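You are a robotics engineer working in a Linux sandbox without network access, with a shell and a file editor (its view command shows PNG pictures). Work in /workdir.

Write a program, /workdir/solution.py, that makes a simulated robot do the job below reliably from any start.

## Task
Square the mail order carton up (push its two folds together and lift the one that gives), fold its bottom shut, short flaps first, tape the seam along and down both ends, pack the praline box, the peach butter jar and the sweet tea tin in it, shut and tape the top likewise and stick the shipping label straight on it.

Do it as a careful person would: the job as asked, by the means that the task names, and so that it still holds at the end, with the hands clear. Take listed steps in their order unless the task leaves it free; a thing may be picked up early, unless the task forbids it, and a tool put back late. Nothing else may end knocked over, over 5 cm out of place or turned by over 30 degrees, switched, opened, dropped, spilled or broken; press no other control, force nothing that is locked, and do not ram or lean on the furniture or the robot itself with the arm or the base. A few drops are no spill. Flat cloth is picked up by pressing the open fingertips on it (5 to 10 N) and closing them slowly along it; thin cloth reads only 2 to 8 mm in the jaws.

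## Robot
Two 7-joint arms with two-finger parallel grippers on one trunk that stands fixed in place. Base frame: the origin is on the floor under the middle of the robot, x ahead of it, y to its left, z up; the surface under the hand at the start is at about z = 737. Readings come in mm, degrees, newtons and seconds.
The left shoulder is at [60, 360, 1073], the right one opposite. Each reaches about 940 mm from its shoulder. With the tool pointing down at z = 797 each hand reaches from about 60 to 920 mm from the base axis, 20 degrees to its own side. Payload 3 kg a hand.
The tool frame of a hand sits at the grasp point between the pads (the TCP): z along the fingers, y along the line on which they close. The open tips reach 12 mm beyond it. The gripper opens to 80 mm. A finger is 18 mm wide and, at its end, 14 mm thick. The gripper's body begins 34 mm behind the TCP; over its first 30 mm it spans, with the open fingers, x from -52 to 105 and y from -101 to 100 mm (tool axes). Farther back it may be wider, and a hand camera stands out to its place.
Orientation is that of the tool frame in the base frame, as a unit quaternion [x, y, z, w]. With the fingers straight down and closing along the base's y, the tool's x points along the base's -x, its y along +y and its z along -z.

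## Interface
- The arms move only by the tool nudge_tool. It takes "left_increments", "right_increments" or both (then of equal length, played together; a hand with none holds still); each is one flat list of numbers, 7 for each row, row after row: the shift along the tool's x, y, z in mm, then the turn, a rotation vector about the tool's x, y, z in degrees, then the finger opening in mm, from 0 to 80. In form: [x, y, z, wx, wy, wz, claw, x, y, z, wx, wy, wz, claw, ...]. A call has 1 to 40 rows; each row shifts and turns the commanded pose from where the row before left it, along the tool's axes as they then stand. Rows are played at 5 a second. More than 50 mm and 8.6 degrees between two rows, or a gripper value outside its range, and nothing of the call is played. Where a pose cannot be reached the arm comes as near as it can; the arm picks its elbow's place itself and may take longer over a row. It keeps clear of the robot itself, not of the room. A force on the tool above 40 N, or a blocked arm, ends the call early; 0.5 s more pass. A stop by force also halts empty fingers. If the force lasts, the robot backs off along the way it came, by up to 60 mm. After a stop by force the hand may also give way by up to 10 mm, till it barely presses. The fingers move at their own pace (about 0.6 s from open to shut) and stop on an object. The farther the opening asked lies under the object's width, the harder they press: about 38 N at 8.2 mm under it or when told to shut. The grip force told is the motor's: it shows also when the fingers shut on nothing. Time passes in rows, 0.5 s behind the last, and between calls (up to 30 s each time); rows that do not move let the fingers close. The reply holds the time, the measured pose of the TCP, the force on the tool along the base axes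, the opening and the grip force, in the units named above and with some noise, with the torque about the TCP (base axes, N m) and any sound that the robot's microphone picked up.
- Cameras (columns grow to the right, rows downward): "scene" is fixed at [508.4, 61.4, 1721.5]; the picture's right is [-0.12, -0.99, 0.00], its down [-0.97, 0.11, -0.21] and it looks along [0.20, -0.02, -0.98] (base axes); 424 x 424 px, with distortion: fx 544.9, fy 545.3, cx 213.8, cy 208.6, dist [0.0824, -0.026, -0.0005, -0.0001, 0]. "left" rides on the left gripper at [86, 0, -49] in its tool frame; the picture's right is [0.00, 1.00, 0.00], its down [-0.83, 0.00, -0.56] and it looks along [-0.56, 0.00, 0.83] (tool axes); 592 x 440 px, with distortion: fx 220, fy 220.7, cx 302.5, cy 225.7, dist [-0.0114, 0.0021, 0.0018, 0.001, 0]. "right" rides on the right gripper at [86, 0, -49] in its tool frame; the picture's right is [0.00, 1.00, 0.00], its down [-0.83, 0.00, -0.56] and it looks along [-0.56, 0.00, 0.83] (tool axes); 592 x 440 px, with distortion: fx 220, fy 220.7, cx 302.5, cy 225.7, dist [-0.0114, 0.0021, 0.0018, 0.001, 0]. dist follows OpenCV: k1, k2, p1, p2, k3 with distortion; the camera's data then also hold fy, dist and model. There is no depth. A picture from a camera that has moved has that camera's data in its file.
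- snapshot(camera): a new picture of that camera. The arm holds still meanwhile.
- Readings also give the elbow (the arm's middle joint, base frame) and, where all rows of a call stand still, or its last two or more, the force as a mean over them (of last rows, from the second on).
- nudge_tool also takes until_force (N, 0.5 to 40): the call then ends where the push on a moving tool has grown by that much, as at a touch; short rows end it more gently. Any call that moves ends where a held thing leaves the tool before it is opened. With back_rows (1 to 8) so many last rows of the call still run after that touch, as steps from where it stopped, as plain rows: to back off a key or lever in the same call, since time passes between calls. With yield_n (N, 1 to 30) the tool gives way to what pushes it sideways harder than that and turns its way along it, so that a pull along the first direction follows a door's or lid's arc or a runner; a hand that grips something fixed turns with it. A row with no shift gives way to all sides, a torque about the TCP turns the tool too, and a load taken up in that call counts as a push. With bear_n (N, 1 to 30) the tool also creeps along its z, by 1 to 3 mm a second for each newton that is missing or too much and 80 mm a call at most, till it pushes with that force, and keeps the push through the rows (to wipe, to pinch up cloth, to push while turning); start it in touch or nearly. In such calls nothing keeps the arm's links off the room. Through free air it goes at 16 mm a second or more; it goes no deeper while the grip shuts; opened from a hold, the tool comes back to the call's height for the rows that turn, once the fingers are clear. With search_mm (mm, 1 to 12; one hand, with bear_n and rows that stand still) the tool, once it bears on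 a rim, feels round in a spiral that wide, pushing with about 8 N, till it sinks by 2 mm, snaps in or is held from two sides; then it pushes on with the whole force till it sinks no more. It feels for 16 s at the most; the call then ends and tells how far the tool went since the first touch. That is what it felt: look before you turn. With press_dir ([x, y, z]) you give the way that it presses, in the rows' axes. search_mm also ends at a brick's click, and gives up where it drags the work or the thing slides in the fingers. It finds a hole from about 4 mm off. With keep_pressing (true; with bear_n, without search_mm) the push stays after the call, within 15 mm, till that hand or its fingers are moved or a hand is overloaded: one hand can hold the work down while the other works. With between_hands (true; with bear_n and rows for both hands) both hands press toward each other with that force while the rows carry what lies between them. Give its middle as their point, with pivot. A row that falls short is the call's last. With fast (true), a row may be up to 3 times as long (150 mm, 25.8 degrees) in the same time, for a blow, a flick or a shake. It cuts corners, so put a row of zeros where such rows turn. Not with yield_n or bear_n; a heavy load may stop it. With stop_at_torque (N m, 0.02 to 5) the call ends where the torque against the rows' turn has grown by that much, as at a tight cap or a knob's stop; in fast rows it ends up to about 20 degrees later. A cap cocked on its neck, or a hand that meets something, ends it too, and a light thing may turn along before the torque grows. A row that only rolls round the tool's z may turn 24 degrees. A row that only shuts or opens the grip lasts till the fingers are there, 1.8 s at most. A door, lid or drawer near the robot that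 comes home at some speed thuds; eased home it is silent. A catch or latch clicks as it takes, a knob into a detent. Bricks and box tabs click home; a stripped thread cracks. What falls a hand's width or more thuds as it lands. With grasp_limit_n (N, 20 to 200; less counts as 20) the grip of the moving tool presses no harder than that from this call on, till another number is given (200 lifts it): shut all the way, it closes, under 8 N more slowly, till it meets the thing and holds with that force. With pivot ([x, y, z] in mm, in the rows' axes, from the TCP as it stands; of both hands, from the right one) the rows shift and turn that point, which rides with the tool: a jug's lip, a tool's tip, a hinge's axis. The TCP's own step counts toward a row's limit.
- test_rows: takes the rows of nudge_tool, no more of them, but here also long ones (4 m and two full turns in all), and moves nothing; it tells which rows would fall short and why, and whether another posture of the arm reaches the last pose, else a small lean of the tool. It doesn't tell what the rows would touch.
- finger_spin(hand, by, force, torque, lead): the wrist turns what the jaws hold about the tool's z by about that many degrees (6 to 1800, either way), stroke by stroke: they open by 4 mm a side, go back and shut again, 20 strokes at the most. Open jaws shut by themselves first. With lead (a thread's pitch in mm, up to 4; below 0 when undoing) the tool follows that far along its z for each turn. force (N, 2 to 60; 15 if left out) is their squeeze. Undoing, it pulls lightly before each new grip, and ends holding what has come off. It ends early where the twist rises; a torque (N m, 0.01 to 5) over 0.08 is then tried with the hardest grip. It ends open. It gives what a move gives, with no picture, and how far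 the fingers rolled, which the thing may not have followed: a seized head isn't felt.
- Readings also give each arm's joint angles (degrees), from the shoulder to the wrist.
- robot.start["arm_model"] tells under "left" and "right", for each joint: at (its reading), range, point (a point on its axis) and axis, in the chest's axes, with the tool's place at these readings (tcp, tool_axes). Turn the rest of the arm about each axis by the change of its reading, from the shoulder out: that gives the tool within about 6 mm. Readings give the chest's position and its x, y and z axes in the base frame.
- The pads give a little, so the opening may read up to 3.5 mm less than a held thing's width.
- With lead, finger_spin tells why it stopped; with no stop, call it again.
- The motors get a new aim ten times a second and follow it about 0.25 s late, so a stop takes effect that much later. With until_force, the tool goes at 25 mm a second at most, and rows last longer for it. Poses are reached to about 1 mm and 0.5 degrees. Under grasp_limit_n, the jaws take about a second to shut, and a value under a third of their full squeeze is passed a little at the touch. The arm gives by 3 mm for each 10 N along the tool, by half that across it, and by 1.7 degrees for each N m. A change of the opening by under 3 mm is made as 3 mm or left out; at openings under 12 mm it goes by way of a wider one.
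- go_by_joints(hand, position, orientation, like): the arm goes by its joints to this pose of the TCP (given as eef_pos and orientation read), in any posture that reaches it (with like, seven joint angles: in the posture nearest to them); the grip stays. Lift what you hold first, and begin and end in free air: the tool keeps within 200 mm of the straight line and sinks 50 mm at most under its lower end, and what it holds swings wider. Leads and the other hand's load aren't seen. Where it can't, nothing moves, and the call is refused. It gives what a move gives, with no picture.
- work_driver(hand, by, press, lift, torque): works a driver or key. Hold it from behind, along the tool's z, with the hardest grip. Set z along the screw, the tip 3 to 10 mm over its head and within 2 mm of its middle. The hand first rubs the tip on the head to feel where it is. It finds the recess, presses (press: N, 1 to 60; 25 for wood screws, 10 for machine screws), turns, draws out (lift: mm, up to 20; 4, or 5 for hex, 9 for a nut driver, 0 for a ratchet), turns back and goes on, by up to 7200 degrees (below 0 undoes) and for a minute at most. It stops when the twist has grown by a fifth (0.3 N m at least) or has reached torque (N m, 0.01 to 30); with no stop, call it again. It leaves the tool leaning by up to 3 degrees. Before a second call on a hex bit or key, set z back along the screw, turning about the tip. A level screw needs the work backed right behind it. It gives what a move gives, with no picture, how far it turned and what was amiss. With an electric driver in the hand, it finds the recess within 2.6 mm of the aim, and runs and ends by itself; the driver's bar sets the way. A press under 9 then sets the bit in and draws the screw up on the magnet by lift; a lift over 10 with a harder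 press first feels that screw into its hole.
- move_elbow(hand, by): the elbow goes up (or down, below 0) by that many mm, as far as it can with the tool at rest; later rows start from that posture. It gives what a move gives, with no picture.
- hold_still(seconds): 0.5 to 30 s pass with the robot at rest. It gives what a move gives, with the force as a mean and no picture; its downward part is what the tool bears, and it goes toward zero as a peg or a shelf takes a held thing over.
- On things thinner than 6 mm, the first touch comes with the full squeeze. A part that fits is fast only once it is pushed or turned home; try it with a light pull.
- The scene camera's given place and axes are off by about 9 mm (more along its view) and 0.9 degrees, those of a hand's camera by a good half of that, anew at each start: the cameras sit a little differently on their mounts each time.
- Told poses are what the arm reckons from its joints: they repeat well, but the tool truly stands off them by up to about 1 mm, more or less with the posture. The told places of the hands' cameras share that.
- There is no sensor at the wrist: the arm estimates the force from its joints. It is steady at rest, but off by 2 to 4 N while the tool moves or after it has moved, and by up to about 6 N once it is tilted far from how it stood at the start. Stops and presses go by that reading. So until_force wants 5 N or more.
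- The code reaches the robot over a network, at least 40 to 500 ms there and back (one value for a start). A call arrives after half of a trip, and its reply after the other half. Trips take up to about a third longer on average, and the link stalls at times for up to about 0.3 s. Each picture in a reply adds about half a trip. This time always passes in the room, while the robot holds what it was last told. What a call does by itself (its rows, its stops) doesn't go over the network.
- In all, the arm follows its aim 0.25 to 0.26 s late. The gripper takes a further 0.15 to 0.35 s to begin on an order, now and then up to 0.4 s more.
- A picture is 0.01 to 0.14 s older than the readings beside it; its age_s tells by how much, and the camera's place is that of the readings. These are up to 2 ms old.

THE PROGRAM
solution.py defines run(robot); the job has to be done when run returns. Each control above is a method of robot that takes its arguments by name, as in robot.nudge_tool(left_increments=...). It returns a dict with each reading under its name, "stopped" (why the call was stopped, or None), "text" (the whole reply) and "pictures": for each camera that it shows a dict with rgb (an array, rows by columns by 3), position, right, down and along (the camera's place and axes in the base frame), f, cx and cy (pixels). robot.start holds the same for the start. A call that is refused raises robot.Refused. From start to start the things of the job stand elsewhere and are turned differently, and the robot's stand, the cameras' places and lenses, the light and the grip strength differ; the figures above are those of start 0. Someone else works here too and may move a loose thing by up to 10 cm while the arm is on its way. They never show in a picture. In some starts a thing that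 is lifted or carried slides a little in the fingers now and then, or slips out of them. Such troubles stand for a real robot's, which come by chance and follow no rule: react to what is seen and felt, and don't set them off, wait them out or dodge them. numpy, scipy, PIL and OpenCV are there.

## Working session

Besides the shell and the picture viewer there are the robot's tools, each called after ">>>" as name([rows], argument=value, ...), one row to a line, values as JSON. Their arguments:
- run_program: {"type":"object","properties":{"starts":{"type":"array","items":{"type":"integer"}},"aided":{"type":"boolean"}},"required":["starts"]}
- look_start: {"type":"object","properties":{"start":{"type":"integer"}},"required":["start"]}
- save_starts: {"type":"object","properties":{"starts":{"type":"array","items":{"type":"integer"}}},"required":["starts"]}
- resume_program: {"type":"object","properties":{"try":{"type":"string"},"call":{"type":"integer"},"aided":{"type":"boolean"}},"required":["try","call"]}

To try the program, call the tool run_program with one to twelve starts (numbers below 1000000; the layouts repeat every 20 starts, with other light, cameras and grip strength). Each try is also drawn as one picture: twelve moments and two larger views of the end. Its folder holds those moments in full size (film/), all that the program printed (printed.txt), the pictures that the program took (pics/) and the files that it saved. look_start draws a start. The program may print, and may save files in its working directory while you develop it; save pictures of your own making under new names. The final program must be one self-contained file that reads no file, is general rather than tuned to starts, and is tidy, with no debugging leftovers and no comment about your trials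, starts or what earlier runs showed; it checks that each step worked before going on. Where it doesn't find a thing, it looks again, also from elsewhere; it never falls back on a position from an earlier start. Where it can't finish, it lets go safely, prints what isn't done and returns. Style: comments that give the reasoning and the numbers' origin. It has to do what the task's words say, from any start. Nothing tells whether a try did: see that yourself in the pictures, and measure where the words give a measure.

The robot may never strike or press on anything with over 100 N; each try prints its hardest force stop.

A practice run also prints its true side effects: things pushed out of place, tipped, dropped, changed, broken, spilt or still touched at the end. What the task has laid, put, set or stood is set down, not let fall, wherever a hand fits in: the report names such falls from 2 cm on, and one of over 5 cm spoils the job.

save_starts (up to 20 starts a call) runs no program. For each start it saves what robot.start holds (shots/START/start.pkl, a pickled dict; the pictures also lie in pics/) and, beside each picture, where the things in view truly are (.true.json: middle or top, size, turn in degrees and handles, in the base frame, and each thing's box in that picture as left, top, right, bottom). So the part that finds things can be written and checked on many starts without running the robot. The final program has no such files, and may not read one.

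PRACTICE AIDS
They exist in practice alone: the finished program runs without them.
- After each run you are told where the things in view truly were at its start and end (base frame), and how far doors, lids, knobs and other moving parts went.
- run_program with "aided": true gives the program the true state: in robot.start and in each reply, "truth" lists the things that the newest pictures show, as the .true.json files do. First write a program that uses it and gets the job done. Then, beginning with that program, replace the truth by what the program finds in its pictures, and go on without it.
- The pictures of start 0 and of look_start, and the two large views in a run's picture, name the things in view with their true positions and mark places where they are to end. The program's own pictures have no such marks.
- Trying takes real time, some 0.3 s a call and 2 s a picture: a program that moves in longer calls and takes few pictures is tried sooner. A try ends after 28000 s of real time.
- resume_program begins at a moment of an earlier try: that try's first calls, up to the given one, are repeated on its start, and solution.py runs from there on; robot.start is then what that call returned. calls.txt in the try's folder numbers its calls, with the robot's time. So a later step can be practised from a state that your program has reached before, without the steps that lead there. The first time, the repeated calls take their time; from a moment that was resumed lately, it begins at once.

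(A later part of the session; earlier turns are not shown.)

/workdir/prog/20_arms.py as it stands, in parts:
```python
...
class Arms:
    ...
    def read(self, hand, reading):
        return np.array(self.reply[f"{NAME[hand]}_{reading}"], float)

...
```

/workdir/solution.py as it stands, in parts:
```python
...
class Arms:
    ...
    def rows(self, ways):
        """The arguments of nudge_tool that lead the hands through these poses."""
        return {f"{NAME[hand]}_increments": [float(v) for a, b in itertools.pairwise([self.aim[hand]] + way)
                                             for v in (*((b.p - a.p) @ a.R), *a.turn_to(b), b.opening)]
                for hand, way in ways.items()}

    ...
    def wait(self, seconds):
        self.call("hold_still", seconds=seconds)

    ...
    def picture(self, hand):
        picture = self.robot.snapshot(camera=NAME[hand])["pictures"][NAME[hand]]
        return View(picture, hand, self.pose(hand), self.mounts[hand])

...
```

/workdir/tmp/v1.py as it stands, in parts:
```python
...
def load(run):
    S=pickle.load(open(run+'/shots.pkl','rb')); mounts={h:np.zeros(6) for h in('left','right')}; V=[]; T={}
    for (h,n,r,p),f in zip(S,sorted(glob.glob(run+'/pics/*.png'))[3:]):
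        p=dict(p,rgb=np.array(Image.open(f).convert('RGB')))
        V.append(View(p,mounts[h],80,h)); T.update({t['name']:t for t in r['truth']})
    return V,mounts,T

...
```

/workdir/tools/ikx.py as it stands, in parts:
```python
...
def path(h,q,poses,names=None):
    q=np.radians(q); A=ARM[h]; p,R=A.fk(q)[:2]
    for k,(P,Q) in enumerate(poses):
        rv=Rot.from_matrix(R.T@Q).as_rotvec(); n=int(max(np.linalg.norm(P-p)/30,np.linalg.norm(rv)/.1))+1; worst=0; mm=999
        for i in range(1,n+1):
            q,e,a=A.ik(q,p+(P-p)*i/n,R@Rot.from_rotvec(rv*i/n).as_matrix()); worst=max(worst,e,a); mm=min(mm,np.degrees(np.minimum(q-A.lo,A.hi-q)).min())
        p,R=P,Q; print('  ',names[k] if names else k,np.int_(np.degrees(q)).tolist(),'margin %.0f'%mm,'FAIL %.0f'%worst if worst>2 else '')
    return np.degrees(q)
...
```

>>> run_program(starts=[200,201,202,203,204,205,206,207,208,209], aided=false)

```text
start 200: the program ran to its end; ended at 1042 s after 528 calls; force stops 0; side effects: none; picture: runs/070_start200/film.png
truly, at the start (base frame, mm): praline box middle [664.0, 274.0, 767.0], turned -36.0 degrees; mail order carton inside top [691.0, 16.0, 821.0], turned -108.0 degrees; peach butter jar middle [596.0, -358.0, 780.0], turned -73.0 degrees; sweet tea tin middle [669.0, 162.0, 781.0], turned 84.0 degrees; shipping label middle [783.0, 249.0, 822.0], turned -105.0 degrees; mail order carton back bottom flap middle [609.0, -105.0, 758.0], turned to 0.0 degrees (shut 90.0, open 0.0); mail order carton right bottom flap middle [604.0, -135.0, 751.0], turned to -0.0 degrees (shut 90.0, open 0.0); mail order carton back wall middle [691.0, -131.0, 758.0], turned to 178.0 degrees (shut 90.0, open 0.0); mail order carton front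 bottom flap middle [651.0, 28.0, 749.0], turned to 0.0 degrees (shut 90.0, open 0.0); mail order carton left bottom flap middle [664.0, 56.0, 755.0], turned to 0.0 degrees (shut 90.0, open 0.0); mail order carton back top flap middle [774.0, -157.0, 758.0], turned to 0.0 degrees (shut 90.0, open 0.0); mail order carton left wall middle [743.0, 31.0, 755.0], turned to 2.0 degrees (shut 90.0, open 0.0); mail order carton front top flap middle [816.0, -24.0, 749.0], turned to 0.0 degrees (shut 90.0, open 0.0); mail order carton left top flap middle [821.0, 6.0, 755.0], turned to 0.0 degrees (shut 90.0, open 0.0); red tape gun middle [757.0, -391.0, 776.0], turned 30.0 degrees
truly, at the end (base frame, mm): mail order carton middle [661.0, -82.0, 799.0], turned 174.0 degrees; shipping label middle [658.0, -41.0, 853.0], turned -95.0 degrees; mail order carton front top flap middle [664.0, -47.0, 850.0], turned to 90.2 degrees (shut 90.0, open 0.0); mail order carton back top flap middle [671.0, 25.0, 850.0], turned to 90.3 degrees (shut 90.0, open 0.0); mail order carton right top flap middle [602.0, -4.0, 846.0], turned to 89.9 degrees (shut 90.0, open 0.0); mail order carton back wall middle [674.0, 61.0, 800.0], turned to 90.3 degrees (shut 90.0, open 0.0); mail order carton left top flap middle [733.0, -17.0, 846.0], turned to 89.9 degrees (shut 90.0, open 0.0); mail order carton right wall middle [566.0, -1.0, 799.0], turned to 89.7 degrees (shut 90.0, open 0.0); mail order carton left wall middle [769.0, -20.0, 800.0], turned to 89.7 degrees (shut 90.0, open 0.0); label feeder middle [813.0, 241.0, 785.0], turned -105.0 degrees; red tape gun middle [758.0, -391.0, 776.0], turned 30.0 degrees; carton leaflet middle [1004.0, -31.0, 880.0], turned -91.0 degrees
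truly, parts that move: mail order carton back bottom flap turns from 90 (shut) to 0 (open) degrees: 0 at the start, -2.3 to 90.3 on the way, 90 at the end; mail order carton right bottom flap turns from 90 (shut) to 0 (open) degrees: -0 at the start, -0 to 99.9 on the way, 89.7 at the end; mail order carton back wall turns from 90 (shut) to 0 (open) degrees: 178 at the start, 45 to 178 on the way, 90.3 at the end; mail order carton front bottom flap turns from 90 (shut) to 0 (open) degrees: 0 at the start, -1.5 to 90.3 on the way, 90 at the end; mail order carton left bottom flap turns from 90 (shut) to 0 (open) degrees: 0 at the start, 0 to 99.9 on the way, 89.7 at the end; mail order carton back top flap turns from 90 (shut) to 0 (open) degrees: 0 at the start, -114.6 to 90.4 on the way, 90.3 at the end; mail order carton left wall turns from 90 (shut) to 0 (open) degrees: 2 at the start, 2 to 135 on the way, 89.7 at the end; mail order carton front top flap turns from 90 (shut) to 0 (open) degrees: 0 at the start, -115.4 to 90.3 on the way, 90.2 at the end
The parcel is packed, taped and labelled.

start 201: the program ran to its end; ended at 1059 s after 546 calls; force stops 0; side effects: none; picture: runs/070_start201/film.png
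truly, at the start (base frame, mm): mail order carton middle [709.0, -55.0, 748.0], turned -94.0 degrees; praline box middle [729.0, 164.0, 767.0], turned -61.0 degrees; mail order carton inside top [665.0, -52.0, 820.0], turned -94.0 degrees; peach butter jar middle [605.0, -369.0, 780.0], turned -84.0 degrees; sweet tea tin middle [617.0, 191.0, 780.0], turned -99.0 degrees; shipping label middle [832.0, 143.0, 822.0], turned -94.0 degrees; mail order carton back bottom flap middle [615.0, -189.0, 757.0], turned to 0.0 degrees (shut 90.0, open 0.0); mail order carton back wall middle [701.0, -194.0, 757.0], turned to 178.0 degrees (shut 90.0, open 0.0); label feeder middle [863.0, 141.0, 784.0], turned -94.0 degrees; red tape gun middle [739.0, -443.0, 776.0], turned 6.0 degrees; mail order carton back top flap middle [787.0, -200.0, 757.0], turned to 0.0 degrees (shut 90.0, open 0.0); mail order carton left bottom flap middle [629.0, -20.0, 755.0], turned to 0.0 degrees (shut 90.0, open 0.0); mail order carton left wall middle [711.0, -25.0, 755.0], turned to 2.0 degrees (shut 90.0, open 0.0); mail order carton front bottom flap middle [623.0, -49.0, 748.0], turned to 0.0 degrees (shut 90.0, open 0.0); mail order carton left top flap middle [794.0, -30.0, 755.0], turned to 0.0 degrees (shut 90.0, open 0.0); mail order carton front top flap middle [796.0, -60.0, 748.0], turned to 0.0 degrees (shut 90.0, open 0.0)
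truly, at the end (base frame, mm): mail order carton middle [666.0, -118.0, 799.0], turned 178.0 degrees; shipping label middle [664.0, -79.0, 852.0], turned -93.0 degrees; mail order carton front top flap middle [667.0, -82.0, 850.0], turned to 90.2 degrees (shut 90.0, open 0.0); mail order carton back top flap middle [670.0, -10.0, 850.0], turned to 90.3 degrees (shut 90.0, open 0.0); mail order carton right top flap middle [602.0, -43.0, 846.0], turned to 89.9 degrees (shut 90.0, open 0.0); mail order carton back wall middle [671.0, 26.0, 799.0], turned to 90.3 degrees (shut 90.0, open 0.0); mail order carton left top flap middle [735.0, -49.0, 846.0], turned to 89.9 degrees (shut 90.0, open 0.0); mail order carton right wall middle [567.0, -41.0, 799.0], turned to 89.7 degrees (shut 90.0, open 0.0); mail order carton left wall middle [770.0, -50.0, 799.0], turned to 89.7 degrees (shut 90.0, open 0.0); label feeder middle [863.0, 141.0, 784.0], turned -94.0 degrees; red tape gun middle [744.0, -442.0, 776.0], turned 6.0 degrees
truly, parts that move: mail order carton back bottom flap turns from 90 (shut) to 0 (open) degrees: 0 at the start, -2.3 to 90.3 on the way, 90 at the end; mail order carton back wall turns from 90 (shut) to 0 (open) degrees: 178 at the start, 45 to 178 on the way, 90.3 at the end; mail order carton back top flap turns from 90 (shut) to 0 (open) degrees: 0 at the start, -114.3 to 90.4 on the way, 90.3 at the end; mail order carton left bottom flap turns from 90 (shut) to 0 (open) degrees: 0 at the start, 0 to 99.2 on the way, 89.7 at the end; mail order carton left wall turns from 90 (shut) to 0 (open) degrees: 2 at the start, 2 to 135 on the way, 89.7 at the end; mail order carton front bottom flap turns from 90 (shut) to 0 (open) degrees: 0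 at the start, -1.5 to 90.3 on the way, 90 at the end; mail order carton left top flap turns from 90 (shut) to 0 (open) degrees: 0 at the start, -7.4 to 99.3 on the way, 89.9 at the end; mail order carton front top flap turns from 90 (shut) to 0 (open) degrees: 0 at the start, -114.3 to 90.3 on the way, 90.2 at the end
The parcel is packed, taped and labelled.

start 202: the program ran to its end; ended at 647 s after 323 calls; force stops 0; side effects: none; picture: runs/070_start202/film.png
truly, at the start (base frame, mm): mail order carton middle [701.0, 49.0, 732.0], turned -100.0 degrees; praline box middle [691.0, 300.0, 751.0], turned -85.0 degrees; mail order carton inside top [657.0, 57.0, 804.0], turned -100.0 degrees; peach butter jar middle [626.0, -241.0, 764.0], turned -58.0 degrees; sweet tea tin middle [908.0, 158.0, 764.0], turned -66.0 degrees; shipping label middle [835.0, 303.0, 806.0], turned -77.0 degrees; mail order carton right bottom flap middle [589.0, -103.0, 735.0], turned to -0.0 degrees (shut 90.0, open 0.0); mail order carton right wall middle [670.0, -118.0, 735.0], turned to 2.0 degrees (shut 90.0, open 0.0); mail order carton back bottom flap middle [591.0, -73.0, 741.0], turned to 0.0 degrees (shut 90.0, open 0.0); mail order carton back wall middle [676.0, -88.0, 741.0], turned to 178.0 degrees (shut 90.0, open 0.0); mail order carton back top flap middle [760.0, -104.0, 741.0], turned to 0.0 degrees (shut 90.0, open 0.0); red tape gun middle [851.0, -313.0, 760.0], turned -7.0 degrees; mail order carton front bottom flap middle [616.0, 65.0, 732.0], turned to 0.0 degrees (shut 90.0, open 0.0); mail order carton left bottom flap middle [625.0, 94.0, 739.0], turned to 0.0 degrees (shut 90.0, open 0.0); mail order carton left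 wall middle [706.0, 79.0, 739.0], turned to 2.0 degrees (shut 90.0, open 0.0); mail order carton front top flap middle [786.0, 34.0, 732.0], turned to 0.0 degrees (shut 90.0, open 0.0)
truly, at the end (base frame, mm): mail order carton middle [613.0, -50.0, 852.0], turned -9.0 degrees; praline box middle [665.0, 309.0, 751.0], turned -85.0 degrees; mail order carton inside top [624.0, 21.0, 897.0], turned -9.0 degrees; peach butter jar middle [670.0, -381.0, 764.0], turned -58.0 degrees; sweet tea tin middle [760.0, 394.0, 764.0], turned -66.0 degrees; shipping label middle [835.0, 303.0, 806.0], turned -77.0 degrees; mail order carton back bottom flap middle [631.0, 65.0, 925.0], turned to 51.6 degrees (shut 90.0, open 0.0); mail order carton front bottom flap middle [618.0, -22.0, 925.0], turned to 51.7 degrees (shut 90.0, open 0.0); mail order carton left bottom flap middle [559.0, 32.0, 901.0], turned to 86.9 degrees (shut 90.0, open 0.0); mail order carton back wall middle [636.0, 92.0, 852.0], turned to 90.1 degrees (shut 90.0, open 0.0); mail order carton left wall middle [524.0, 37.0, 852.0], turned to 89.9 degrees (shut 90.0, open 0.0); mail order carton right bottom flap middle [690.0, 11.0, 901.0], turned to 86.9 degrees (shut 90.0, open 0.0); mail order carton front top flap middle [613.0, -49.0, 766.0], turned to 0.4 degrees (shut 90.0, open 0.0); mail order carton right wall middle [725.0, 6.0, 852.0], turned to 89.9 degrees (shut 90.0, open 0.0); mail order carton left top flap middle [524.0, 37.0, 770.0], turned to 0.2 degrees (shut 90.0, open 0.0)
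truly, parts that move: mail order carton right bottom flap turns from 90 (shut) to 0 (open) degrees: -0 at the start, -0 to 98.8 on the way, 86.9 at the end; mail order carton right wall turns from 90 (shut) to 0 (open) degrees: 2 at the start, 2 to 133.8 on the way, 89.9 at the end; mail order carton back bottom flap turns from 90 (shut) to 0 (open) degrees: 0 at the start, -1.5 to 90.3 on the way, 51.6 at the end; mail order carton back wall turns from 90 (shut) to 0 (open) degrees: 178 at the start, 46.2 to 178 on the way, 90.1 at the end; mail order carton back top flap turns from 90 (shut) to 0 (open) degrees: 0 at the start, 0 to 3.7 on the way, 1.5 at the end; mail order carton front bottom flap turns from 90 (shut) to 0 (open) degrees: 0 at the start, -1.5 to 90.3 on the way, 51.7 at the end; mail order carton left bottom flap turns from 90 (shut) to 0 (open) degrees: 0 at the start, 0 to 99.8 on the way, 86.9 at the end; mail order carton left wall turns from 90 (shut) to 0 (open) degrees: 2 at the start, 2 to 133.8 on the way, 89.9 at the end
Trying to tape the bottom: it has slipped out of the right hand.
Trying to tape the bottom: it found no way there; nothing moved.
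Trying to tape the bottom: it found no way there; nothing moved.
Trying to tape the bottom: it found no way there; nothing moved.
Not done: tape the bottom; turn the carton over; see it stand upright; spread the top flaps; pack the goods; fold the short top flaps; fold the long top flaps; tape the top; stick the label on; see the label sit straight

start 203: the program ran to its end; ended at 1121 s after 548 calls; force stops 0; side effects: none; picture: runs/070_start203/film.png
truly, at the start (base frame, mm): mail order carton middle [730.0, 55.0, 748.0], turned -87.0 degrees; praline box middle [730.0, 305.0, 766.0], turned 59.0 degrees; mail order carton inside top [686.0, 52.0, 820.0], turned -87.0 degrees; peach butter jar middle [663.0, -269.0, 779.0], turned -77.0 degrees; sweet tea tin middle [623.0, 329.0, 780.0], turned -46.0 degrees; shipping label middle [829.0, 266.0, 821.0], turned -87.0 degrees; mail order carton back bottom flap middle [652.0, -90.0, 757.0], turned to 0.0 degrees (shut 90.0, open 0.0); mail order carton back wall middle [738.0, -85.0, 757.0], turned to 178.0 degrees (shut 90.0, open 0.0); red tape gun middle [805.0, -328.0, 775.0], turned 13.0 degrees; mail order carton back top flap middle [824.0, -80.0, 757.0], turned to 0.0 degrees (shut 90.0, open 0.0); mail order carton front bottom flap middle [644.0, 50.0, 748.0], turned to 0.0 degrees (shut 90.0, open 0.0); mail order carton left bottom flap middle [646.0, 80.0, 754.0], turned to 0.0 degrees (shut 90.0, open 0.0); mail order carton left wall middle [729.0, 85.0, 754.0], turned to 2.0 degrees (shut 90.0, open 0.0)
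truly, at the end (base frame, mm): mail order carton middle [673.0, -66.0, 799.0], turned 174.0 degrees; shipping label middle [671.0, -26.0, 851.0], turned -95.0 degrees; mail order carton front top flap middle [677.0, -30.0, 849.0], turned to 90.3 degrees (shut 90.0, open 0.0); mail order carton back top flap middle [684.0, 42.0, 849.0], turned to 90.2 degrees (shut 90.0, open 0.0); mail order carton right top flap middle [615.0, 12.0, 845.0], turned to 89.9 degrees (shut 90.0, open 0.0); mail order carton back wall middle [688.0, 77.0, 799.0], turned to 90.3 degrees (shut 90.0, open 0.0); mail order carton left top flap middle [746.0, -1.0, 846.0], turned to 89.9 degrees (shut 90.0, open 0.0); mail order carton right wall middle [579.0, 16.0, 799.0], turned to 89.7 degrees (shut 90.0, open 0.0); mail order carton left wall middle [782.0, -5.0, 799.0], turned to 89.7 degrees (shut 90.0, open 0.0); label feeder middle [860.0, 267.0, 784.0], turned -87.0 degrees; red tape gun middle [806.0, -326.0, 775.0], turned 14.0 degrees
truly, parts that move: mail order carton back bottom flap turns from 90 (shut) to 0 (open) degrees: 0 at the start, -1.5 to 90.3 on the way, 90 at the end; mail order carton back wall turns from 90 (shut) to 0 (open) degrees: 178 at the start, 45.8 to 178 on the way, 90.3 at the end; mail order carton back top flap turns from 90 (shut) to 0 (open) degrees: 0 at the start, -117.1 to 90.4 on the way, 90.2 at the end; mail order carton front bottom flap turns from 90 (shut) to 0 (open) degrees: 0 at the start, -1.5 to 90.3 on the way, 90 at the end; mail order carton left bottom flap turns from 90 (shut) to 0 (open) degrees: 0 at the start, 0 to 101.6 on the way, 89.7 at the end; mail order carton left wall turns from 90 (shut) to 0 (open) degrees: 2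 at the start, 2 to 134.2 on the way, 89.7 at the end; mail order carton left top flap turns from 90 (shut) to 0 (open) degrees: 0 at the start, -10.8 to 98.7 on the way, 89.9 at the end; mail order carton front top flap turns from 90 (shut) to 0 (open) degrees: 0 at the start, -114 to 90.3 on the way, 90.3 at the end
Trying to tape the top: it has slipped out of the right hand.
The parcel is packed, taped and labelled.

start 204: the program ran to its end; ended at 1252 s after 576 calls; force stops 0; side effects: none; picture: runs/070_start204/film.png
truly, at the start (base frame, mm): mail order carton middle [676.0, 11.0, 735.0], turned -72.0 degrees; praline box middle [616.0, 284.0, 753.0], turned 143.0 degrees; mail order carton inside top [634.0, -3.0, 806.0], turned -72.0 degrees; peach butter jar middle [633.0, -285.0, 766.0], turned -60.0 degrees; sweet tea tin middle [613.0, 180.0, 766.0], turned -162.0 degrees; shipping label middle [749.0, 266.0, 808.0], turned -74.0 degrees; label feeder middle [779.0, 274.0, 770.0], turned -74.0 degrees; mail order carton back bottom flap middle [637.0, -149.0, 744.0], turned to 0.0 degrees (shut 90.0, open 0.0); mail order carton right bottom flap middle [650.0, -176.0, 737.0], turned to -0.0 degrees (shut 90.0, open 0.0); mail order carton back wall middle [719.0, -123.0, 744.0], turned to 178.0 degrees (shut 90.0, open 0.0); mail order carton left wall middle [667.0, 39.0, 741.0], turned to 2.0 degrees (shut 90.0, open 0.0); mail order carton right wall middle [728.0, -151.0, 737.0], turned to 2.0 degrees (shut 90.0, open 0.0); mail order carton left bottom flap middle [589.0, 14.0, 741.0], turned to 0.0 degrees (shut 90.0, open 0.0); mail order carton left top flap middle [745.0, 64.0, 741.0], turned to 0.0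 degrees (shut 90.0, open 0.0); mail order carton front bottom flap middle [594.0, -16.0, 735.0], turned to 0.0 degrees (shut 90.0, open 0.0); mail order carton back top flap middle [801.0, -96.0, 744.0], turned to 0.0 degrees (shut 90.0, open 0.0)
truly, at the end (base frame, mm): mail order carton middle [640.0, -86.0, 785.0], turned -175.0 degrees; shipping label middle [632.0, -46.0, 838.0], turned -85.0 degrees; mail order carton back top flap middle [630.0, 21.0, 836.0], turned to 90.3 degrees (shut 90.0, open 0.0); mail order carton front top flap middle [637.0, -51.0, 836.0], turned to 90.2 degrees (shut 90.0, open 0.0); mail order carton right top flap middle [568.0, -21.0, 832.0], turned to 89.9 degrees (shut 90.0, open 0.0); mail order carton back wall middle [627.0, 57.0, 785.0], turned to 90.2 degrees (shut 90.0, open 0.0); mail order carton left top flap middle [699.0, -9.0, 832.0], turned to 89.9 degrees (shut 90.0, open 0.0); mail order carton right wall middle [532.0, -24.0, 785.0], turned to 89.8 degrees (shut 90.0, open 0.0); mail order carton left wall middle [735.0, -6.0, 785.0], turned to 89.8 degrees (shut 90.0, open 0.0); label feeder middle [779.0, 274.0, 770.0], turned -74.0 degrees; red tape gun middle [743.0, -410.0, 762.0], turned 10.0 degrees
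truly, parts that move: mail order carton back bottom flap turns from 90 (shut) to 0 (open) degrees: 0 at the start, -1.6 to 90.3 on the way, 90 at the end; mail order carton right bottom flap turns from 90 (shut) to 0 (open) degrees: -0 at the start, -0 to 99.6 on the way, 89.7 at the end; mail order carton back wall turns from 90 (shut) to 0 (open) degrees: 178 at the start, 46 to 178 on the way, 90.2 at the end; mail order carton left wall turns from 90 (shut) to 0 (open) degrees: 2 at the start, 2 to 134 on the way, 89.8 at the end; mail order carton right wall turns from 90 (shut) to 0 (open) degrees: 2 at the start, 2 to 134 on the way, 89.8 at the end; mail order carton left bottom flap turns from 90 (shut) to 0 (open) degrees: 0 at the start, 0 to 102.7 on the way, 89.7 at the end; mail order carton left top flap turns from 90 (shut) to 0 (open) degrees: 0 at the start, -7.8 to 100.7 on the way, 89.9 at the end; mail order carton front bottom flap turns from 90 (shut) to 0 (open) degrees: 0 at the start, -1.5 to 90.3 on the way, 90 at the end
Trying to make room for the carton: it has slipped out of the right hand.
The parcel is packed, taped and labelled.

start 205: the program ran to its end; ended at 1092 s after 544 calls; force stops 0; side effects: none; picture: runs/070_start205/film.png
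truly, at the start (base frame, mm): mail order carton middle [658.0, 35.0, 750.0], turned -88.0 degrees; praline box middle [711.0, 241.0, 768.0], turned -26.0 degrees; mail order carton inside top [614.0, 33.0, 822.0], turned -88.0 degrees; peach butter jar middle [675.0, -259.0, 781.0], turned -88.0 degrees; sweet tea tin middle [605.0, 257.0, 782.0], turned 162.0 degrees; shipping label middle [815.0, 241.0, 823.0], turned -84.0 degrees; mail order carton back bottom flap middle [578.0, -108.0, 759.0], turned to 0.0 degrees (shut 90.0, open 0.0); mail order carton back wall middle [664.0, -105.0, 759.0], turned to 178.0 degrees (shut 90.0, open 0.0); mail order carton front bottom flap middle [572.0, 32.0, 750.0], turned to 0.0 degrees (shut 90.0, open 0.0); mail order carton back top flap middle [750.0, -101.0, 759.0], turned to 0.0 degrees (shut 90.0, open 0.0); mail order carton left bottom flap middle [574.0, 62.0, 756.0], turned to 0.0 degrees (shut 90.0, open 0.0); red tape gun middle [730.0, -347.0, 777.0], turned 14.0 degrees; mail order carton left wall middle [657.0, 65.0, 756.0], turned to 2.0 degrees (shut 90.0, open 0.0); mail order carton front top flap middle [744.0, 39.0, 750.0], turned to 0.0 degrees (shut 90.0, open 0.0); mail order carton left top flap middle [739.0, 69.0, 756.0], turned to 0.0 degrees (shut 90.0, open 0.0)
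truly, at the end (base frame, mm): mail order carton middle [629.0, -60.0, 801.0], turned -176.0 degrees; shipping label middle [623.0, -19.0, 853.0], turned -86.0 degrees; mail order carton front top flap middle [627.0, -24.0, 851.0], turned to 90.2 degrees (shut 90.0, open 0.0); mail order carton back top flap middle [622.0, 48.0, 851.0], turned to 90.3 degrees (shut 90.0, open 0.0); mail order carton right top flap middle [558.0, 7.0, 847.0], turned to 89.9 degrees (shut 90.0, open 0.0); mail order carton back wall middle [619.0, 83.0, 801.0], turned to 90.1 degrees (shut 90.0, open 0.0); mail order carton left top flap middle [690.0, 17.0, 847.0], turned to 89.9 degrees (shut 90.0, open 0.0); mail order carton right wall middle [523.0, 5.0, 801.0], turned to 89.9 degrees (shut 90.0, open 0.0); mail order carton left wall middle [726.0, 19.0, 801.0], turned to 89.9 degrees (shut 90.0, open 0.0); red tape gun middle [730.0, -344.0, 777.0], turned 14.0 degrees; label feeder middle [846.0, 245.0, 786.0], turned -84.0 degrees
truly, parts that move: mail order carton back bottom flap turns from 90 (shut) to 0 (open) degrees: 0 at the start, -1.5 to 90.3 on the way, 90 at the end; mail order carton back wall turns from 90 (shut) to 0 (open) degrees: 178 at the start, 45 to 178 on the way, 90.1 at the end; mail order carton front bottom flap turns from 90 (shut) to 0 (open) degrees: 0 at the start, -2.5 to 90.3 on the way, 90 at the end; mail order carton back top flap turns from 90 (shut) to 0 (open) degrees: 0 at the start, -116.5 to 90.5 on the way, 90.3 at the end; mail order carton left bottom flap turns from 90 (shut) to 0 (open) degrees: 0 at the start, 0 to 100.7 on the way, 89.7 at the end; mail order carton left wall turns from 90 (shut) to 0 (open) degrees: 2 at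 the start, 2 to 135 on the way, 89.9 at the end; mail order carton front top flap turns from 90 (shut) to 0 (open) degrees: 0 at the start, -116 to 90.3 on the way, 90.2 at the end; mail order carton left top flap turns from 90 (shut) to 0 (open) degrees: 0 at the start, -8.4 to 101.3 on the way, 89.9 at the end
The parcel is packed, taped and labelled.

start 206: the program ran to its end; ended at 1213 s after 526 calls; force stops 0; side effects: none; picture: runs/070_start206/film.png
truly, at the start (base frame, mm): mail order carton middle [690.0, -88.0, 745.0], turned -108.0 degrees; praline box middle [727.0, 209.0, 763.0], turned -144.0 degrees; mail order carton inside top [647.0, -74.0, 816.0], turned -108.0 degrees; peach butter jar middle [555.0, -423.0, 776.0], turned -94.0 degrees; sweet tea tin middle [622.0, 118.0, 776.0], turned -64.0 degrees; shipping label middle [834.0, 131.0, 818.0], turned -92.0 degrees; mail order carton back bottom flap middle [564.0, -194.0, 754.0], turned to 0.0 degrees (shut 90.0, open 0.0); mail order carton right bottom flap middle [558.0, -224.0, 747.0], turned to -0.0 degrees (shut 90.0, open 0.0); mail order carton back wall middle [646.0, -221.0, 754.0], turned to 178.0 degrees (shut 90.0, open 0.0); mail order carton back top flap middle [728.0, -248.0, 754.0], turned to 0.0 degrees (shut 90.0, open 0.0); mail order carton front bottom flap middle [608.0, -61.0, 745.0], turned to 0.0 degrees (shut 90.0, open 0.0); mail order carton left bottom flap middle [621.0, -34.0, 751.0], turned to 0.0 degrees (shut 90.0, open 0.0); mail order carton left wall middle [699.0, -59.0, 751.0], turned to 2.0 degrees (shut 90.0, open 0.0); mail order carton front top flap middle [772.0, -115.0, 745.0], turned to 0.0 degrees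 (shut 90.0, open 0.0); mail order carton left top flap middle [777.0, -85.0, 751.0], turned to 0.0 degrees (shut 90.0, open 0.0); label feeder middle [865.0, 130.0, 780.0], turned -92.0 degrees
truly, at the end (base frame, mm): mail order carton middle [621.0, -123.0, 795.0], turned 174.0 degrees; shipping label middle [621.0, -85.0, 848.0], turned -96.0 degrees; mail order carton front top flap middle [625.0, -87.0, 846.0], turned to 90.3 degrees (shut 90.0, open 0.0); mail order carton back top flap middle [632.0, -15.0, 846.0], turned to 90.3 degrees (shut 90.0, open 0.0); mail order carton right top flap middle [563.0, -44.0, 842.0], turned to 89.9 degrees (shut 90.0, open 0.0); mail order carton left top flap middle [694.0, -59.0, 842.0], turned to 89.9 degrees (shut 90.0, open 0.0); mail order carton back wall middle [636.0, 20.0, 795.0], turned to 90.4 degrees (shut 90.0, open 0.0); mail order carton right wall middle [527.0, -40.0, 795.0], turned to 89.6 degrees (shut 90.0, open 0.0); mail order carton left wall middle [730.0, -62.0, 795.0], turned to 89.6 degrees (shut 90.0, open 0.0); label feeder middle [865.0, 130.0, 780.0], turned -92.0 degrees; red tape gun middle [776.0, -472.0, 772.0], turned -3.0 degrees
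truly, parts that move: mail order carton back bottom flap turns from 90 (shut) to 0 (open) degrees: 0 at the start, -1.5 to 90.3 on the way, 90 at the end; mail order carton right bottom flap turns from 90 (shut) to 0 (open) degrees: -0 at the start, -0 to 99.6 on the way, 89.7 at the end; mail order carton back wall turns from 90 (shut) to 0 (open) degrees: 178 at the start, 45 to 178 on the way, 90.4 at the end; mail order carton back top flap turns from 90 (shut) to 0 (open) degrees: 0 at the start, -115.1 to 90.4 on the way, 90.3 at the end; mail order carton front bottom flap turns from 90 (shut) to 0 (open) degrees: 0 at the start, -0.9 to 90.3 on the way, 90 at the end; mail order carton left bottom flap turns from 90 (shut) to 0 (open) degrees: 0 at the start, 0 to 101 on the way, 89.7 at the end; mail order carton left wall turns from 90 (shut) to 0 (open) degrees: 2 at the start, 2 to 135 on the way, 89.6 at the end; mail order carton front top flap turns from 90 (shut) to 0 (open) degrees: 0 at the start, -114.5 to 90.3 on the way, 90.3 at the end
The parcel is packed, taped and labelled.

start 207: the program ran to its end; ended at 1000 s after 490 calls; force stops 0; side effects: none; picture: runs/070_start207/film.png
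truly, at the start (base frame, mm): mail order carton middle [677.0, 137.0, 738.0], turned -83.0 degrees; praline box middle [666.0, 416.0, 756.0], turned 90.0 degrees; mail order carton inside top [633.0, 132.0, 809.0], turned -83.0 degrees; peach butter jar middle [632.0, -191.0, 769.0], turned -73.0 degrees; sweet tea tin middle [574.0, 354.0, 769.0], turned 162.0 degrees; shipping label middle [762.0, 354.0, 811.0], turned -83.0 degrees; mail order carton right bottom flap middle [616.0, -42.0, 740.0], turned to -0.0 degrees (shut 90.0, open 0.0); mail order carton back bottom flap middle [609.0, -12.0, 746.0], turned to 0.0 degrees (shut 90.0, open 0.0); mail order carton right wall middle [698.0, -32.0, 740.0], turned to 2.0 degrees (shut 90.0, open 0.0); mail order carton left bottom flap middle [592.0, 157.0, 744.0], turned to 0.0 degrees (shut 90.0, open 0.0); mail order carton back wall middle [694.0, -2.0, 746.0], turned to 178.0 degrees (shut 90.0, open 0.0); mail order carton front bottom flap middle [592.0, 127.0, 738.0], turned to 0.0 degrees (shut 90.0, open 0.0); red tape gun middle [777.0, -240.0, 765.0], turned 17.0 degrees; mail order carton left wall middle [674.0, 167.0, 744.0], turned to 2.0 degrees (shut 90.0, open 0.0); mail order carton right top flap middle [780.0, -22.0, 740.0], turned to -0.0 degrees (shut 90.0, open 0.0); mail order carton back top flap middle [780.0, 9.0, 746.0], turned to 0.0 degrees (shut 90.0, open 0.0)
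truly, at the end (base frame, mm): mail order carton middle [640.0, -44.0, 788.0], turned 177.0 degrees; shipping label middle [637.0, -5.0, 841.0], turned -93.0 degrees; mail order carton front top flap middle [641.0, -9.0, 839.0], turned to 90.3 degrees (shut 90.0, open 0.0); mail order carton back top flap middle [644.0, 63.0, 839.0], turned to 90.3 degrees (shut 90.0, open 0.0); mail order carton right top flap middle [577.0, 30.0, 835.0], turned to 89.9 degrees (shut 90.0, open 0.0); mail order carton back wall middle [646.0, 99.0, 788.0], turned to 90.3 degrees (shut 90.0, open 0.0); mail order carton left top flap middle [709.0, 24.0, 835.0], turned to 89.9 degrees (shut 90.0, open 0.0); mail order carton right wall middle [541.0, 32.0, 788.0], turned to 89.7 degrees (shut 90.0, open 0.0); mail order carton left wall middle [745.0, 23.0, 788.0], turned to 89.7 degrees (shut 90.0, open 0.0); red tape gun middle [779.0, -238.0, 765.0], turned 17.0 degrees; label feeder middle [793.0, 358.0, 773.0], turned -83.0 degrees
truly, parts that move: mail order carton right bottom flap turns from 90 (shut) to 0 (open) degrees: -0 at the start, -0 to 100.4 on the way, 89.7 at the end; mail order carton back bottom flap turns from 90 (shut) to 0 (open) degrees: 0 at the start, -2.6 to 90.3 on the way, 90 at the end; mail order carton right wall turns from 90 (shut) to 0 (open) degrees: 2 at the start, 2 to 134.5 on the way, 89.7 at the end; mail order carton left bottom flap turns from 90 (shut) to 0 (open) degrees: 0 at the start, 0 to 101.2 on the way, 89.7 at the end; mail order carton back wall turns from 90 (shut) to 0 (open) degrees: 178 at the start, 45.5 to 178 on the way, 90.3 at the end; mail order carton front bottom flap turns from 90 (shut) to 0 (open) degrees: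 0 at the start, -1.5 to 90.3 on the way, 90 at the end; mail order carton left wall turns from 90 (shut) to 0 (open) degrees: 2 at the start, 2 to 134.5 on the way, 89.7 at the end; mail order carton right top flap turns from 90 (shut) to 0 (open) degrees: -0 at the start, -98.1 to 103.7 on the way, 89.9 at the end
The parcel is packed, taped and labelled.

start 208: the program ran to its end; ended at 1214 s after 563 calls; force stops 0; side effects: none; picture: runs/070_start208/film.png
truly, at the start (base frame, mm): mail order carton middle [706.0, -15.0, 733.0], turned -92.0 degrees; praline box middle [689.0, 283.0, 751.0], turned -7.0 degrees; mail order carton inside top [661.0, -14.0, 805.0], turned -92.0 degrees; peach butter jar middle [621.0, -304.0, 764.0], turned -63.0 degrees; sweet tea tin middle [682.0, 153.0, 765.0], turned 124.0 degrees; shipping label middle [830.0, 188.0, 806.0], turned -88.0 degrees; mail order carton back bottom flap middle [614.0, -152.0, 742.0], turned to 0.0 degrees (shut 90.0, open 0.0); mail order carton back wall middle [701.0, -155.0, 742.0], turned to 178.0 degrees (shut 90.0, open 0.0); mail order carton front bottom flap middle [619.0, -12.0, 733.0], turned to 0.0 degrees (shut 90.0, open 0.0); mail order carton back top flap middle [787.0, -158.0, 742.0], turned to 0.0 degrees (shut 90.0, open 0.0); mail order carton left bottom flap middle [624.0, 18.0, 739.0], turned to 0.0 degrees (shut 90.0, open 0.0); mail order carton left wall middle [707.0, 15.0, 739.0], turned to 2.0 degrees (shut 90.0, open 0.0); mail order carton front top flap middle [792.0, -18.0, 733.0], turned to 0.0 degrees (shut 90.0, open 0.0); red tape gun middle [714.0, -440.0, 760.0], turned -1.0 degrees; mail order carton left top flap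 middle [789.0, 12.0, 739.0], turned to 0.0 degrees (shut 90.0, open 0.0); label feeder middle [861.0, 189.0, 769.0], turned -88.0 degrees
truly, at the end (base frame, mm): mail order carton middle [617.0, -92.0, 783.0], turned 173.0 degrees; shipping label middle [623.0, -51.0, 837.0], turned -97.0 degrees; mail order carton front top flap middle [622.0, -57.0, 834.0], turned to 90.3 degrees (shut 90.0, open 0.0); mail order carton back top flap middle [631.0, 15.0, 834.0], turned to 90.3 degrees (shut 90.0, open 0.0); mail order carton right top flap middle [561.0, -13.0, 830.0], turned to 89.9 degrees (shut 90.0, open 0.0); mail order carton left top flap middle [692.0, -29.0, 830.0], turned to 89.9 degrees (shut 90.0, open 0.0); mail order carton back wall middle [635.0, 50.0, 784.0], turned to 90.2 degrees (shut 90.0, open 0.0); mail order carton right wall middle [525.0, -8.0, 783.0], turned to 89.8 degrees (shut 90.0, open 0.0); mail order carton left wall middle [727.0, -34.0, 784.0], turned to 89.8 degrees (shut 90.0, open 0.0); label feeder middle [861.0, 189.0, 769.0], turned -88.0 degrees; red tape gun middle [716.0, -438.0, 760.0], turned -1.0 degrees
truly, parts that move: mail order carton back bottom flap turns from 90 (shut) to 0 (open) degrees: 0 at the start, -2.2 to 90.3 on the way, 90 at the end; mail order carton back wall turns from 90 (shut) to 0 (open) degrees: 178 at the start, 45 to 178 on the way, 90.2 at the end; mail order carton front bottom flap turns from 90 (shut) to 0 (open) degrees: 0 at the start, -1.5 to 90.3 on the way, 90 at the end; mail order carton back top flap turns from 90 (shut) to 0 (open) degrees: 0 at the start, -115.1 to 90.4 on the way, 90.3 at the end; mail order carton left bottom flap turns from 90 (shut) to 0 (open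) degrees: 0 at the start, 0 to 102.6 on the way, 89.7 at the end; mail order carton left wall turns from 90 (shut) to 0 (open) degrees: 2 at the start, 2 to 135 on the way, 89.8 at the end; mail order carton front top flap turns from 90 (shut) to 0 (open) degrees: 0 at the start, -116.1 to 90.3 on the way, 90.3 at the end; mail order carton left top flap turns from 90 (shut) to 0 (open) degrees: 0 at the start, -9.2 to 99.8 on the way, 89.9 at the end
Trying to pack the goods: the sweet tea tin cannot be packed from where it is.
The parcel is packed, taped and labelled.

start 209: the program ran to its end; ended at 1078 s after 539 calls; force stops 0; side effects: none; picture: runs/070_start209/film.png
truly, at the start (base frame, mm): mail order carton middle [658.0, -44.0, 743.0], turned -80.0 degrees; praline box middle [661.0, 230.0, 762.0], turned 129.0 degrees; mail order carton inside top [614.0, -52.0, 815.0], turned -80.0 degrees; peach butter jar middle [564.0, -373.0, 775.0], turned -75.0 degrees; sweet tea tin middle [656.0, 125.0, 775.0], turned 102.0 degrees; shipping label middle [800.0, 129.0, 817.0], turned -52.0 degrees; mail order carton back bottom flap middle [598.0, -197.0, 752.0], turned to 0.0 degrees (shut 90.0, open 0.0); mail order carton right bottom flap middle [607.0, -226.0, 746.0], turned to -0.0 degrees (shut 90.0, open 0.0); mail order carton front bottom flap middle [573.0, -60.0, 743.0], turned to 0.0 degrees (shut 90.0, open 0.0); mail order carton back wall middle [683.0, -182.0, 752.0], turned to 178.0 degrees (shut 90.0, open 0.0); mail order carton right wall middle [688.0, -212.0, 746.0], turned to 2.0 degrees (shut 90.0, open 0.0); mail order carton left bottom flap middle [571.0, -29.0, 750.0], turned to 0.0 degrees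 (shut 90.0, open 0.0); mail order carton left wall middle [653.0, -15.0, 750.0], turned to 2.0 degrees (shut 90.0, open 0.0); mail order carton back top flap middle [768.0, -167.0, 752.0], turned to 0.0 degrees (shut 90.0, open 0.0); mail order carton right top flap middle [769.0, -197.0, 746.0], turned to -0.0 degrees (shut 90.0, open 0.0); label feeder middle [825.0, 149.0, 779.0], turned -52.0 degrees
truly, at the end (base frame, mm): mail order carton middle [618.0, -223.0, 794.0], turned -179.0 degrees; shipping label middle [615.0, -183.0, 847.0], turned -89.0 degrees; mail order carton front top flap middle [617.0, -187.0, 845.0], turned to 90.2 degrees (shut 90.0, open 0.0); mail order carton back top flap middle [616.0, -115.0, 845.0], turned to 90.3 degrees (shut 90.0, open 0.0); mail order carton right top flap middle [550.0, -152.0, 841.0], turned to 89.9 degrees (shut 90.0, open 0.0); mail order carton back wall middle [615.0, -79.0, 794.0], turned to 90.3 degrees (shut 90.0, open 0.0); mail order carton left top flap middle [683.0, -150.0, 841.0], turned to 89.9 degrees (shut 90.0, open 0.0); mail order carton right wall middle [515.0, -153.0, 794.0], turned to 89.7 degrees (shut 90.0, open 0.0); mail order carton left wall middle [718.0, -149.0, 794.0], turned to 89.7 degrees (shut 90.0, open 0.0); red tape gun middle [776.0, -469.0, 771.0], turned -8.0 degrees; label feeder middle [825.0, 149.0, 779.0], turned -52.0 degrees
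truly, parts that move: mail order carton back bottom flap turns from 90 (shut) to 0 (open) degrees: 0 at the start, -1.5 to 90.3 on the way, 90 at the end; mail order carton right bottom flap turns from 90 (shut) to 0 (open) degrees: -0 at the start, -0 to 98.5 on the way, 89.7 at the end; mail order carton front bottom flap turns from 90 (shut) to 0 (open) degrees: 0 at the start, -1.5 to 90.3 on the way, 90 at the end; mail order carton back wall turns from 90 (shut) to 0 (open) degrees: 178 at the start, 47.4 to 178 on the way, 90.3 at the end; mail order carton right wall turns from 90 (shut) to 0 (open) degrees: 2 at the start, 2 to 132.6 on the way, 89.7 at the end; mail order carton left bottom flap turns from 90 (shut) to 0 (open) degrees: 0 at the start, 0 to 100 on the way, 89.7 at the end; mail order carton left wall turns from 90 (shut) to 0 (open) degrees: 2 at the start, 2 to 132.6 on the way, 89.7 at the end; mail order carton back top flap turns from 90 (shut) to 0 (open) degrees: 0 at the start, -114.9 to 90.5 on the way, 90.3 at the end
The parcel is packed, taped and labelled.
```

View /workdir/runs/070_start202/film.png

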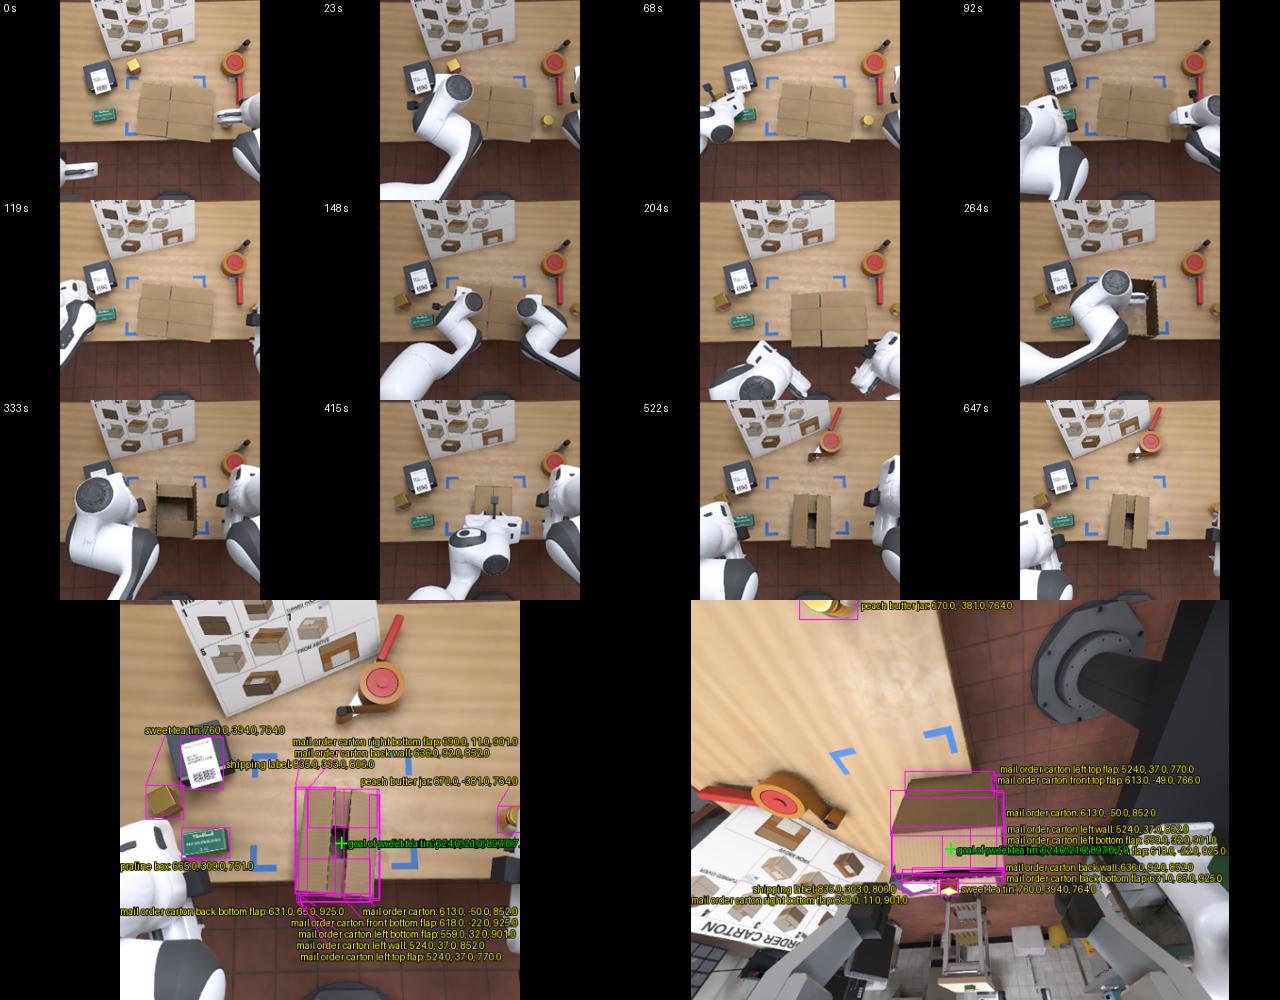

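```bash
cd /workdir && cp solution.py tmp/final_070.py && ls runs/070_start202 runs/070_start202/film && ls runs/070_start202/pics | tail -50 | tr '\n' ' ' && tail -n 150 runs/070_start202/calls.txt | cut -c1-60 | tr '\n' ';' | sed 's/nudge_tool/n/g; s/snapshot/S/g; s/hold_still/h/g'
```

```text
runs/070_start202:
calls.txt
film
film.png
pics
printed.txt
solution.py

runs/070_start202/film:
00_0s.png
01_23s.png
02_68s.png
03_92s.png
04_119s.png
05_148s.png
06_204s.png
07_264s.png
08_333s.png
09_415s.png
10_522s.png
11_647s.png
258_right.json 258_right.png 261_right.json 261_right.png 264_right.json 264_right.png 267_left.json 267_left.png 268_right.json 268_right.png 275_left.json 275_left.png 278_right.json 278_right.png 293_left.json 293_left.png 294_right.json 294_right.png 297_right.json 297_right.png 300_right.json 300_right.png 303_right.json 303_right.png 306_left.json 306_left.png 307_right.json 307_right.png 314_left.json 314_left.png 317_right.json 317_right.png 332_left.json 332_left.png 333_right.json 333_right.png 336_right.json 336_right.png 339_right.json 339_right.png 342_right.json 342_right.png 345_left.json 345_left.png 346_right.json 346_right.png 353_left.json 353_left.png 356_right.json 356_right.png 171 372.4 s n;172 376.3 s h;173 379.3 s n;174 381.9 s n;175 384.1 s n;176 389.9 s n;177 393.8 s h;178 396.9 s n;179 398.3 s n;180 401.3 s n;181 402.6 s h;182 403.0 s S;183 403.4 s S;184 408.3 s n;185 411.4 s n;186 413.2 s n;187 414.9 s n;188 416.1 s n;189 416.4 s S;190 417.5 s n;191 418.9 s h;192 419.3 s S;193 420.2 s test_rows;194 423.4 s n;195 425.8 s n;196 427.1 s h;197 427.4 s S;198 430.3 s n;199 431.6 s h;200 432.0 s S;201 435.3 s n;202 437.2 s n;203 439.2 s n;204 447.5 s n;205 449.1 s n;206 451.4 s n;207 453.0 s n;208 454.8 s n;209 455.1 s test_rows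;210 459.6 s n;211 459.9 s test_rows;212 464.9 s n;213 466.5 s n;214 467.8 s h;215 468.2 s S;216 468.7 s S;217 472.2 s n;218 473.6 s h;219 473.8 s S;220 475.8 s n;221 477.1 s h;222 477.4 s S;223 479.4 s n;224 480.7 s h;225 481.0 s S;226 486.2 s n;227 487.5 s h;228 487.8 s S;229 488.3 s S;230 494.4 s n;231 497.4 s n;232 499.2 s n;233 500.8 s n;234 502.1 s n;235 502.4 s S;236 504.6 s n;237 505.9 s h;238 506.3 s S;239 507.2 s test_rows;240 509.4 s n;241 511.1 s n;242 513.9 s n;243 515.5 s n;244 517.5 s n;245 517.8 s test_rows;246 522.1 s n;247 522.4 s test_rows;248 524.6 s n;249 526.2 s n;250 527.5 s h;251 527.8 s S;252 528.3 s S;253 531.8 s n;254 533.1 s h;255 533.4 s S;256 536.1 s n;257 537.4 s h;258 537.7 s S;259 539.8 s n;260 541.1 s h;261 541.4 s S;262 546.9 s n;263 548.2 s h;264 548.7 s S;265 549.2 s S;266 555.2 s n;267 558.2 s n;268 560.1 s n;269 561.7 s n;270 562.9 s n;271 563.2 s S;272 565.3 s n;273 566.6 s h;274 566.9 s S;275 567.8 s test_rows;276 569.3 s n;277 571.7 s n;278 574.5 s n;279 576.1 s n;280 578.1 s n;281 578.5 s test_rows;282 582.8 s n;283 583.1 s test_rows;284 585.4 s n;285 587.5 s n;286 588.9 s h;287 589.2 s S;288 589.6 s S;289 593.3 s n;290 594.7 s h;291 595.0 s S;292 597.0 s n;293 598.3 s h;294 598.6 s S;295 600.6 s n;296 601.9 s h;297 602.2 s S;298 608.1 s n;299 609.4 s h;300 609.8 s S;301 610.3 s S;302 616.3 s n;303 619.2 s n;304 621.0 s n;305 622.6 s n;306 623.8 s n;307 624.2 s S;308 626.7 s n;309 628.1 s h;310 628.4 s S;311 629.2 s test_rows;312 631.4 s n;313 633.2 s n;314 635.9 s n;315 637.6 s n;316 639.6 s n;317 639.9 s test_rows;318 644.4 s n;319 644.7 s test_rows;320 646.9 s n;
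```

```bash
cd /workdir && export OMP_NUM_THREADS=1 && python - <<'E'
import glob,re,pickle,os
n=0
for d in sorted(glob.glob('runs/0[4-6]*')):
    if not os.path.exists(d+'/log.txt'): continue
    L=open(d+'/log.txt').read()
    took=len(re.findall(r'STAGE (8|15) ',L))
    if 'STAGE 0 ' in L and took: n+=1
    for m in re.finditer(r"== (TROUBLE|FAILED).*slipped.*(take_gun|lay_tape|put_gun|tape).*",L):
        pre=L[:m.start()].splitlines()
        calls=[l for l in pre if l.startswith('#')][-3:]
        print(d,'full' if 'STAGE 0 ' in L else 'resume',re.findall(r'STAGE (\d+)',L[:m.start()])[-1],[ (c.split()[0],c.split()[1],c.split()[3]) for c in calls], re.findall(r"'stopped': '([^']*)",calls[-1])[:1], L.splitlines()[-1][:40])
        try:
            H=pickle.load(open(d+'/dev.pkl','rb'))['hist']; k=int(calls[-1].split()[0][1:])
            G=[(h[0],t) for h in H for t in h[3].get('truth',[]) if 'gun' in t['name']]
            a=[t for i,t in G][0]; b=[t for i,t in G if i>k+1][:1]
            print('    home',a['centre'],a['yaw'],a['tilt'],'->',[(t['centre'],t['yaw'],t['tilt']) for t in b])
        except Exception as e: print('   ',repr(e))
print(n)
E
grep -n "" runs/070_start203/calls.txt | sed -n 1,1p; ls runs/070_start203/film
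```

```text
runs/059_start92 full 8 [('#225', 'lay_tape:1537', 't433'), ('#226', 'lay_tape:1538', 't441'), ('#227', 'lay_tape:1539', 't443')] ['stopped in row 6 (right hand): the held thing left the tool; the commanded pose is now the measured one'] #306 back_off:989 nu t560 l[0,0,-1]F[-1,
    home [794.0, -417.0, 763.0] 14.0 0 -> [([586.0, -64.0, 950.0], -41.0, 167)]
runs/059_start96 full 8 [('#254', 'lay_tape:1537', 't481'), ('#255', 'lay_tape:1538', 't489'), ('#256', 'lay_tape:1539', 't491')] ['stopped in row 5 (right hand): the held thing left the tool; the commanded pose is now the measured one'] #337 back_off:989 nu t606 l[1,0,0]F[0,2,
    home [734.0, -556.0, 779.0] -5.0 0 -> []
runs/062_start113 full 8 [('#198', 'take_gun:1555', 't405'), ('#199', 'take_gun:1556', 't406'), ('#201', 'lay_tape:1598', 't409')] ['stopped in row 11 (right hand): the held thing left the tool; the commanded pose is now the measured one'] #293 travel:1099 nu t542 l[0,-1,0]F[-1,-
    home [753.0, -331.0, 764.0] 6.0 0 -> [([1005.0, 11.0, 819.0], 177.0, 90)]
runs/065_start113 full 15 [('#454', 'lay_tape:1628', 't918'), ('#456', 'travel:1099', 't923'), ('#457', 'put_down:1131', 't925')] ['stopped in row 5 (right hand): the held thing left the tool; the commanded pose is now the measured one'] == DONE
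    home [753.0, -331.0, 764.0] 6.0 0 -> [([787.0, -409.0, 764.0], 19.0, 0)]
64
1:1 2.6 s nudge_tool
00_0s.png
01_57s.png
02_82s.png
03_120s.png
04_180s.png
05_261s.png
06_330s.png
07_472s.png
08_660s.png
09_862s.png
10_958s.png
11_1121s.png
```

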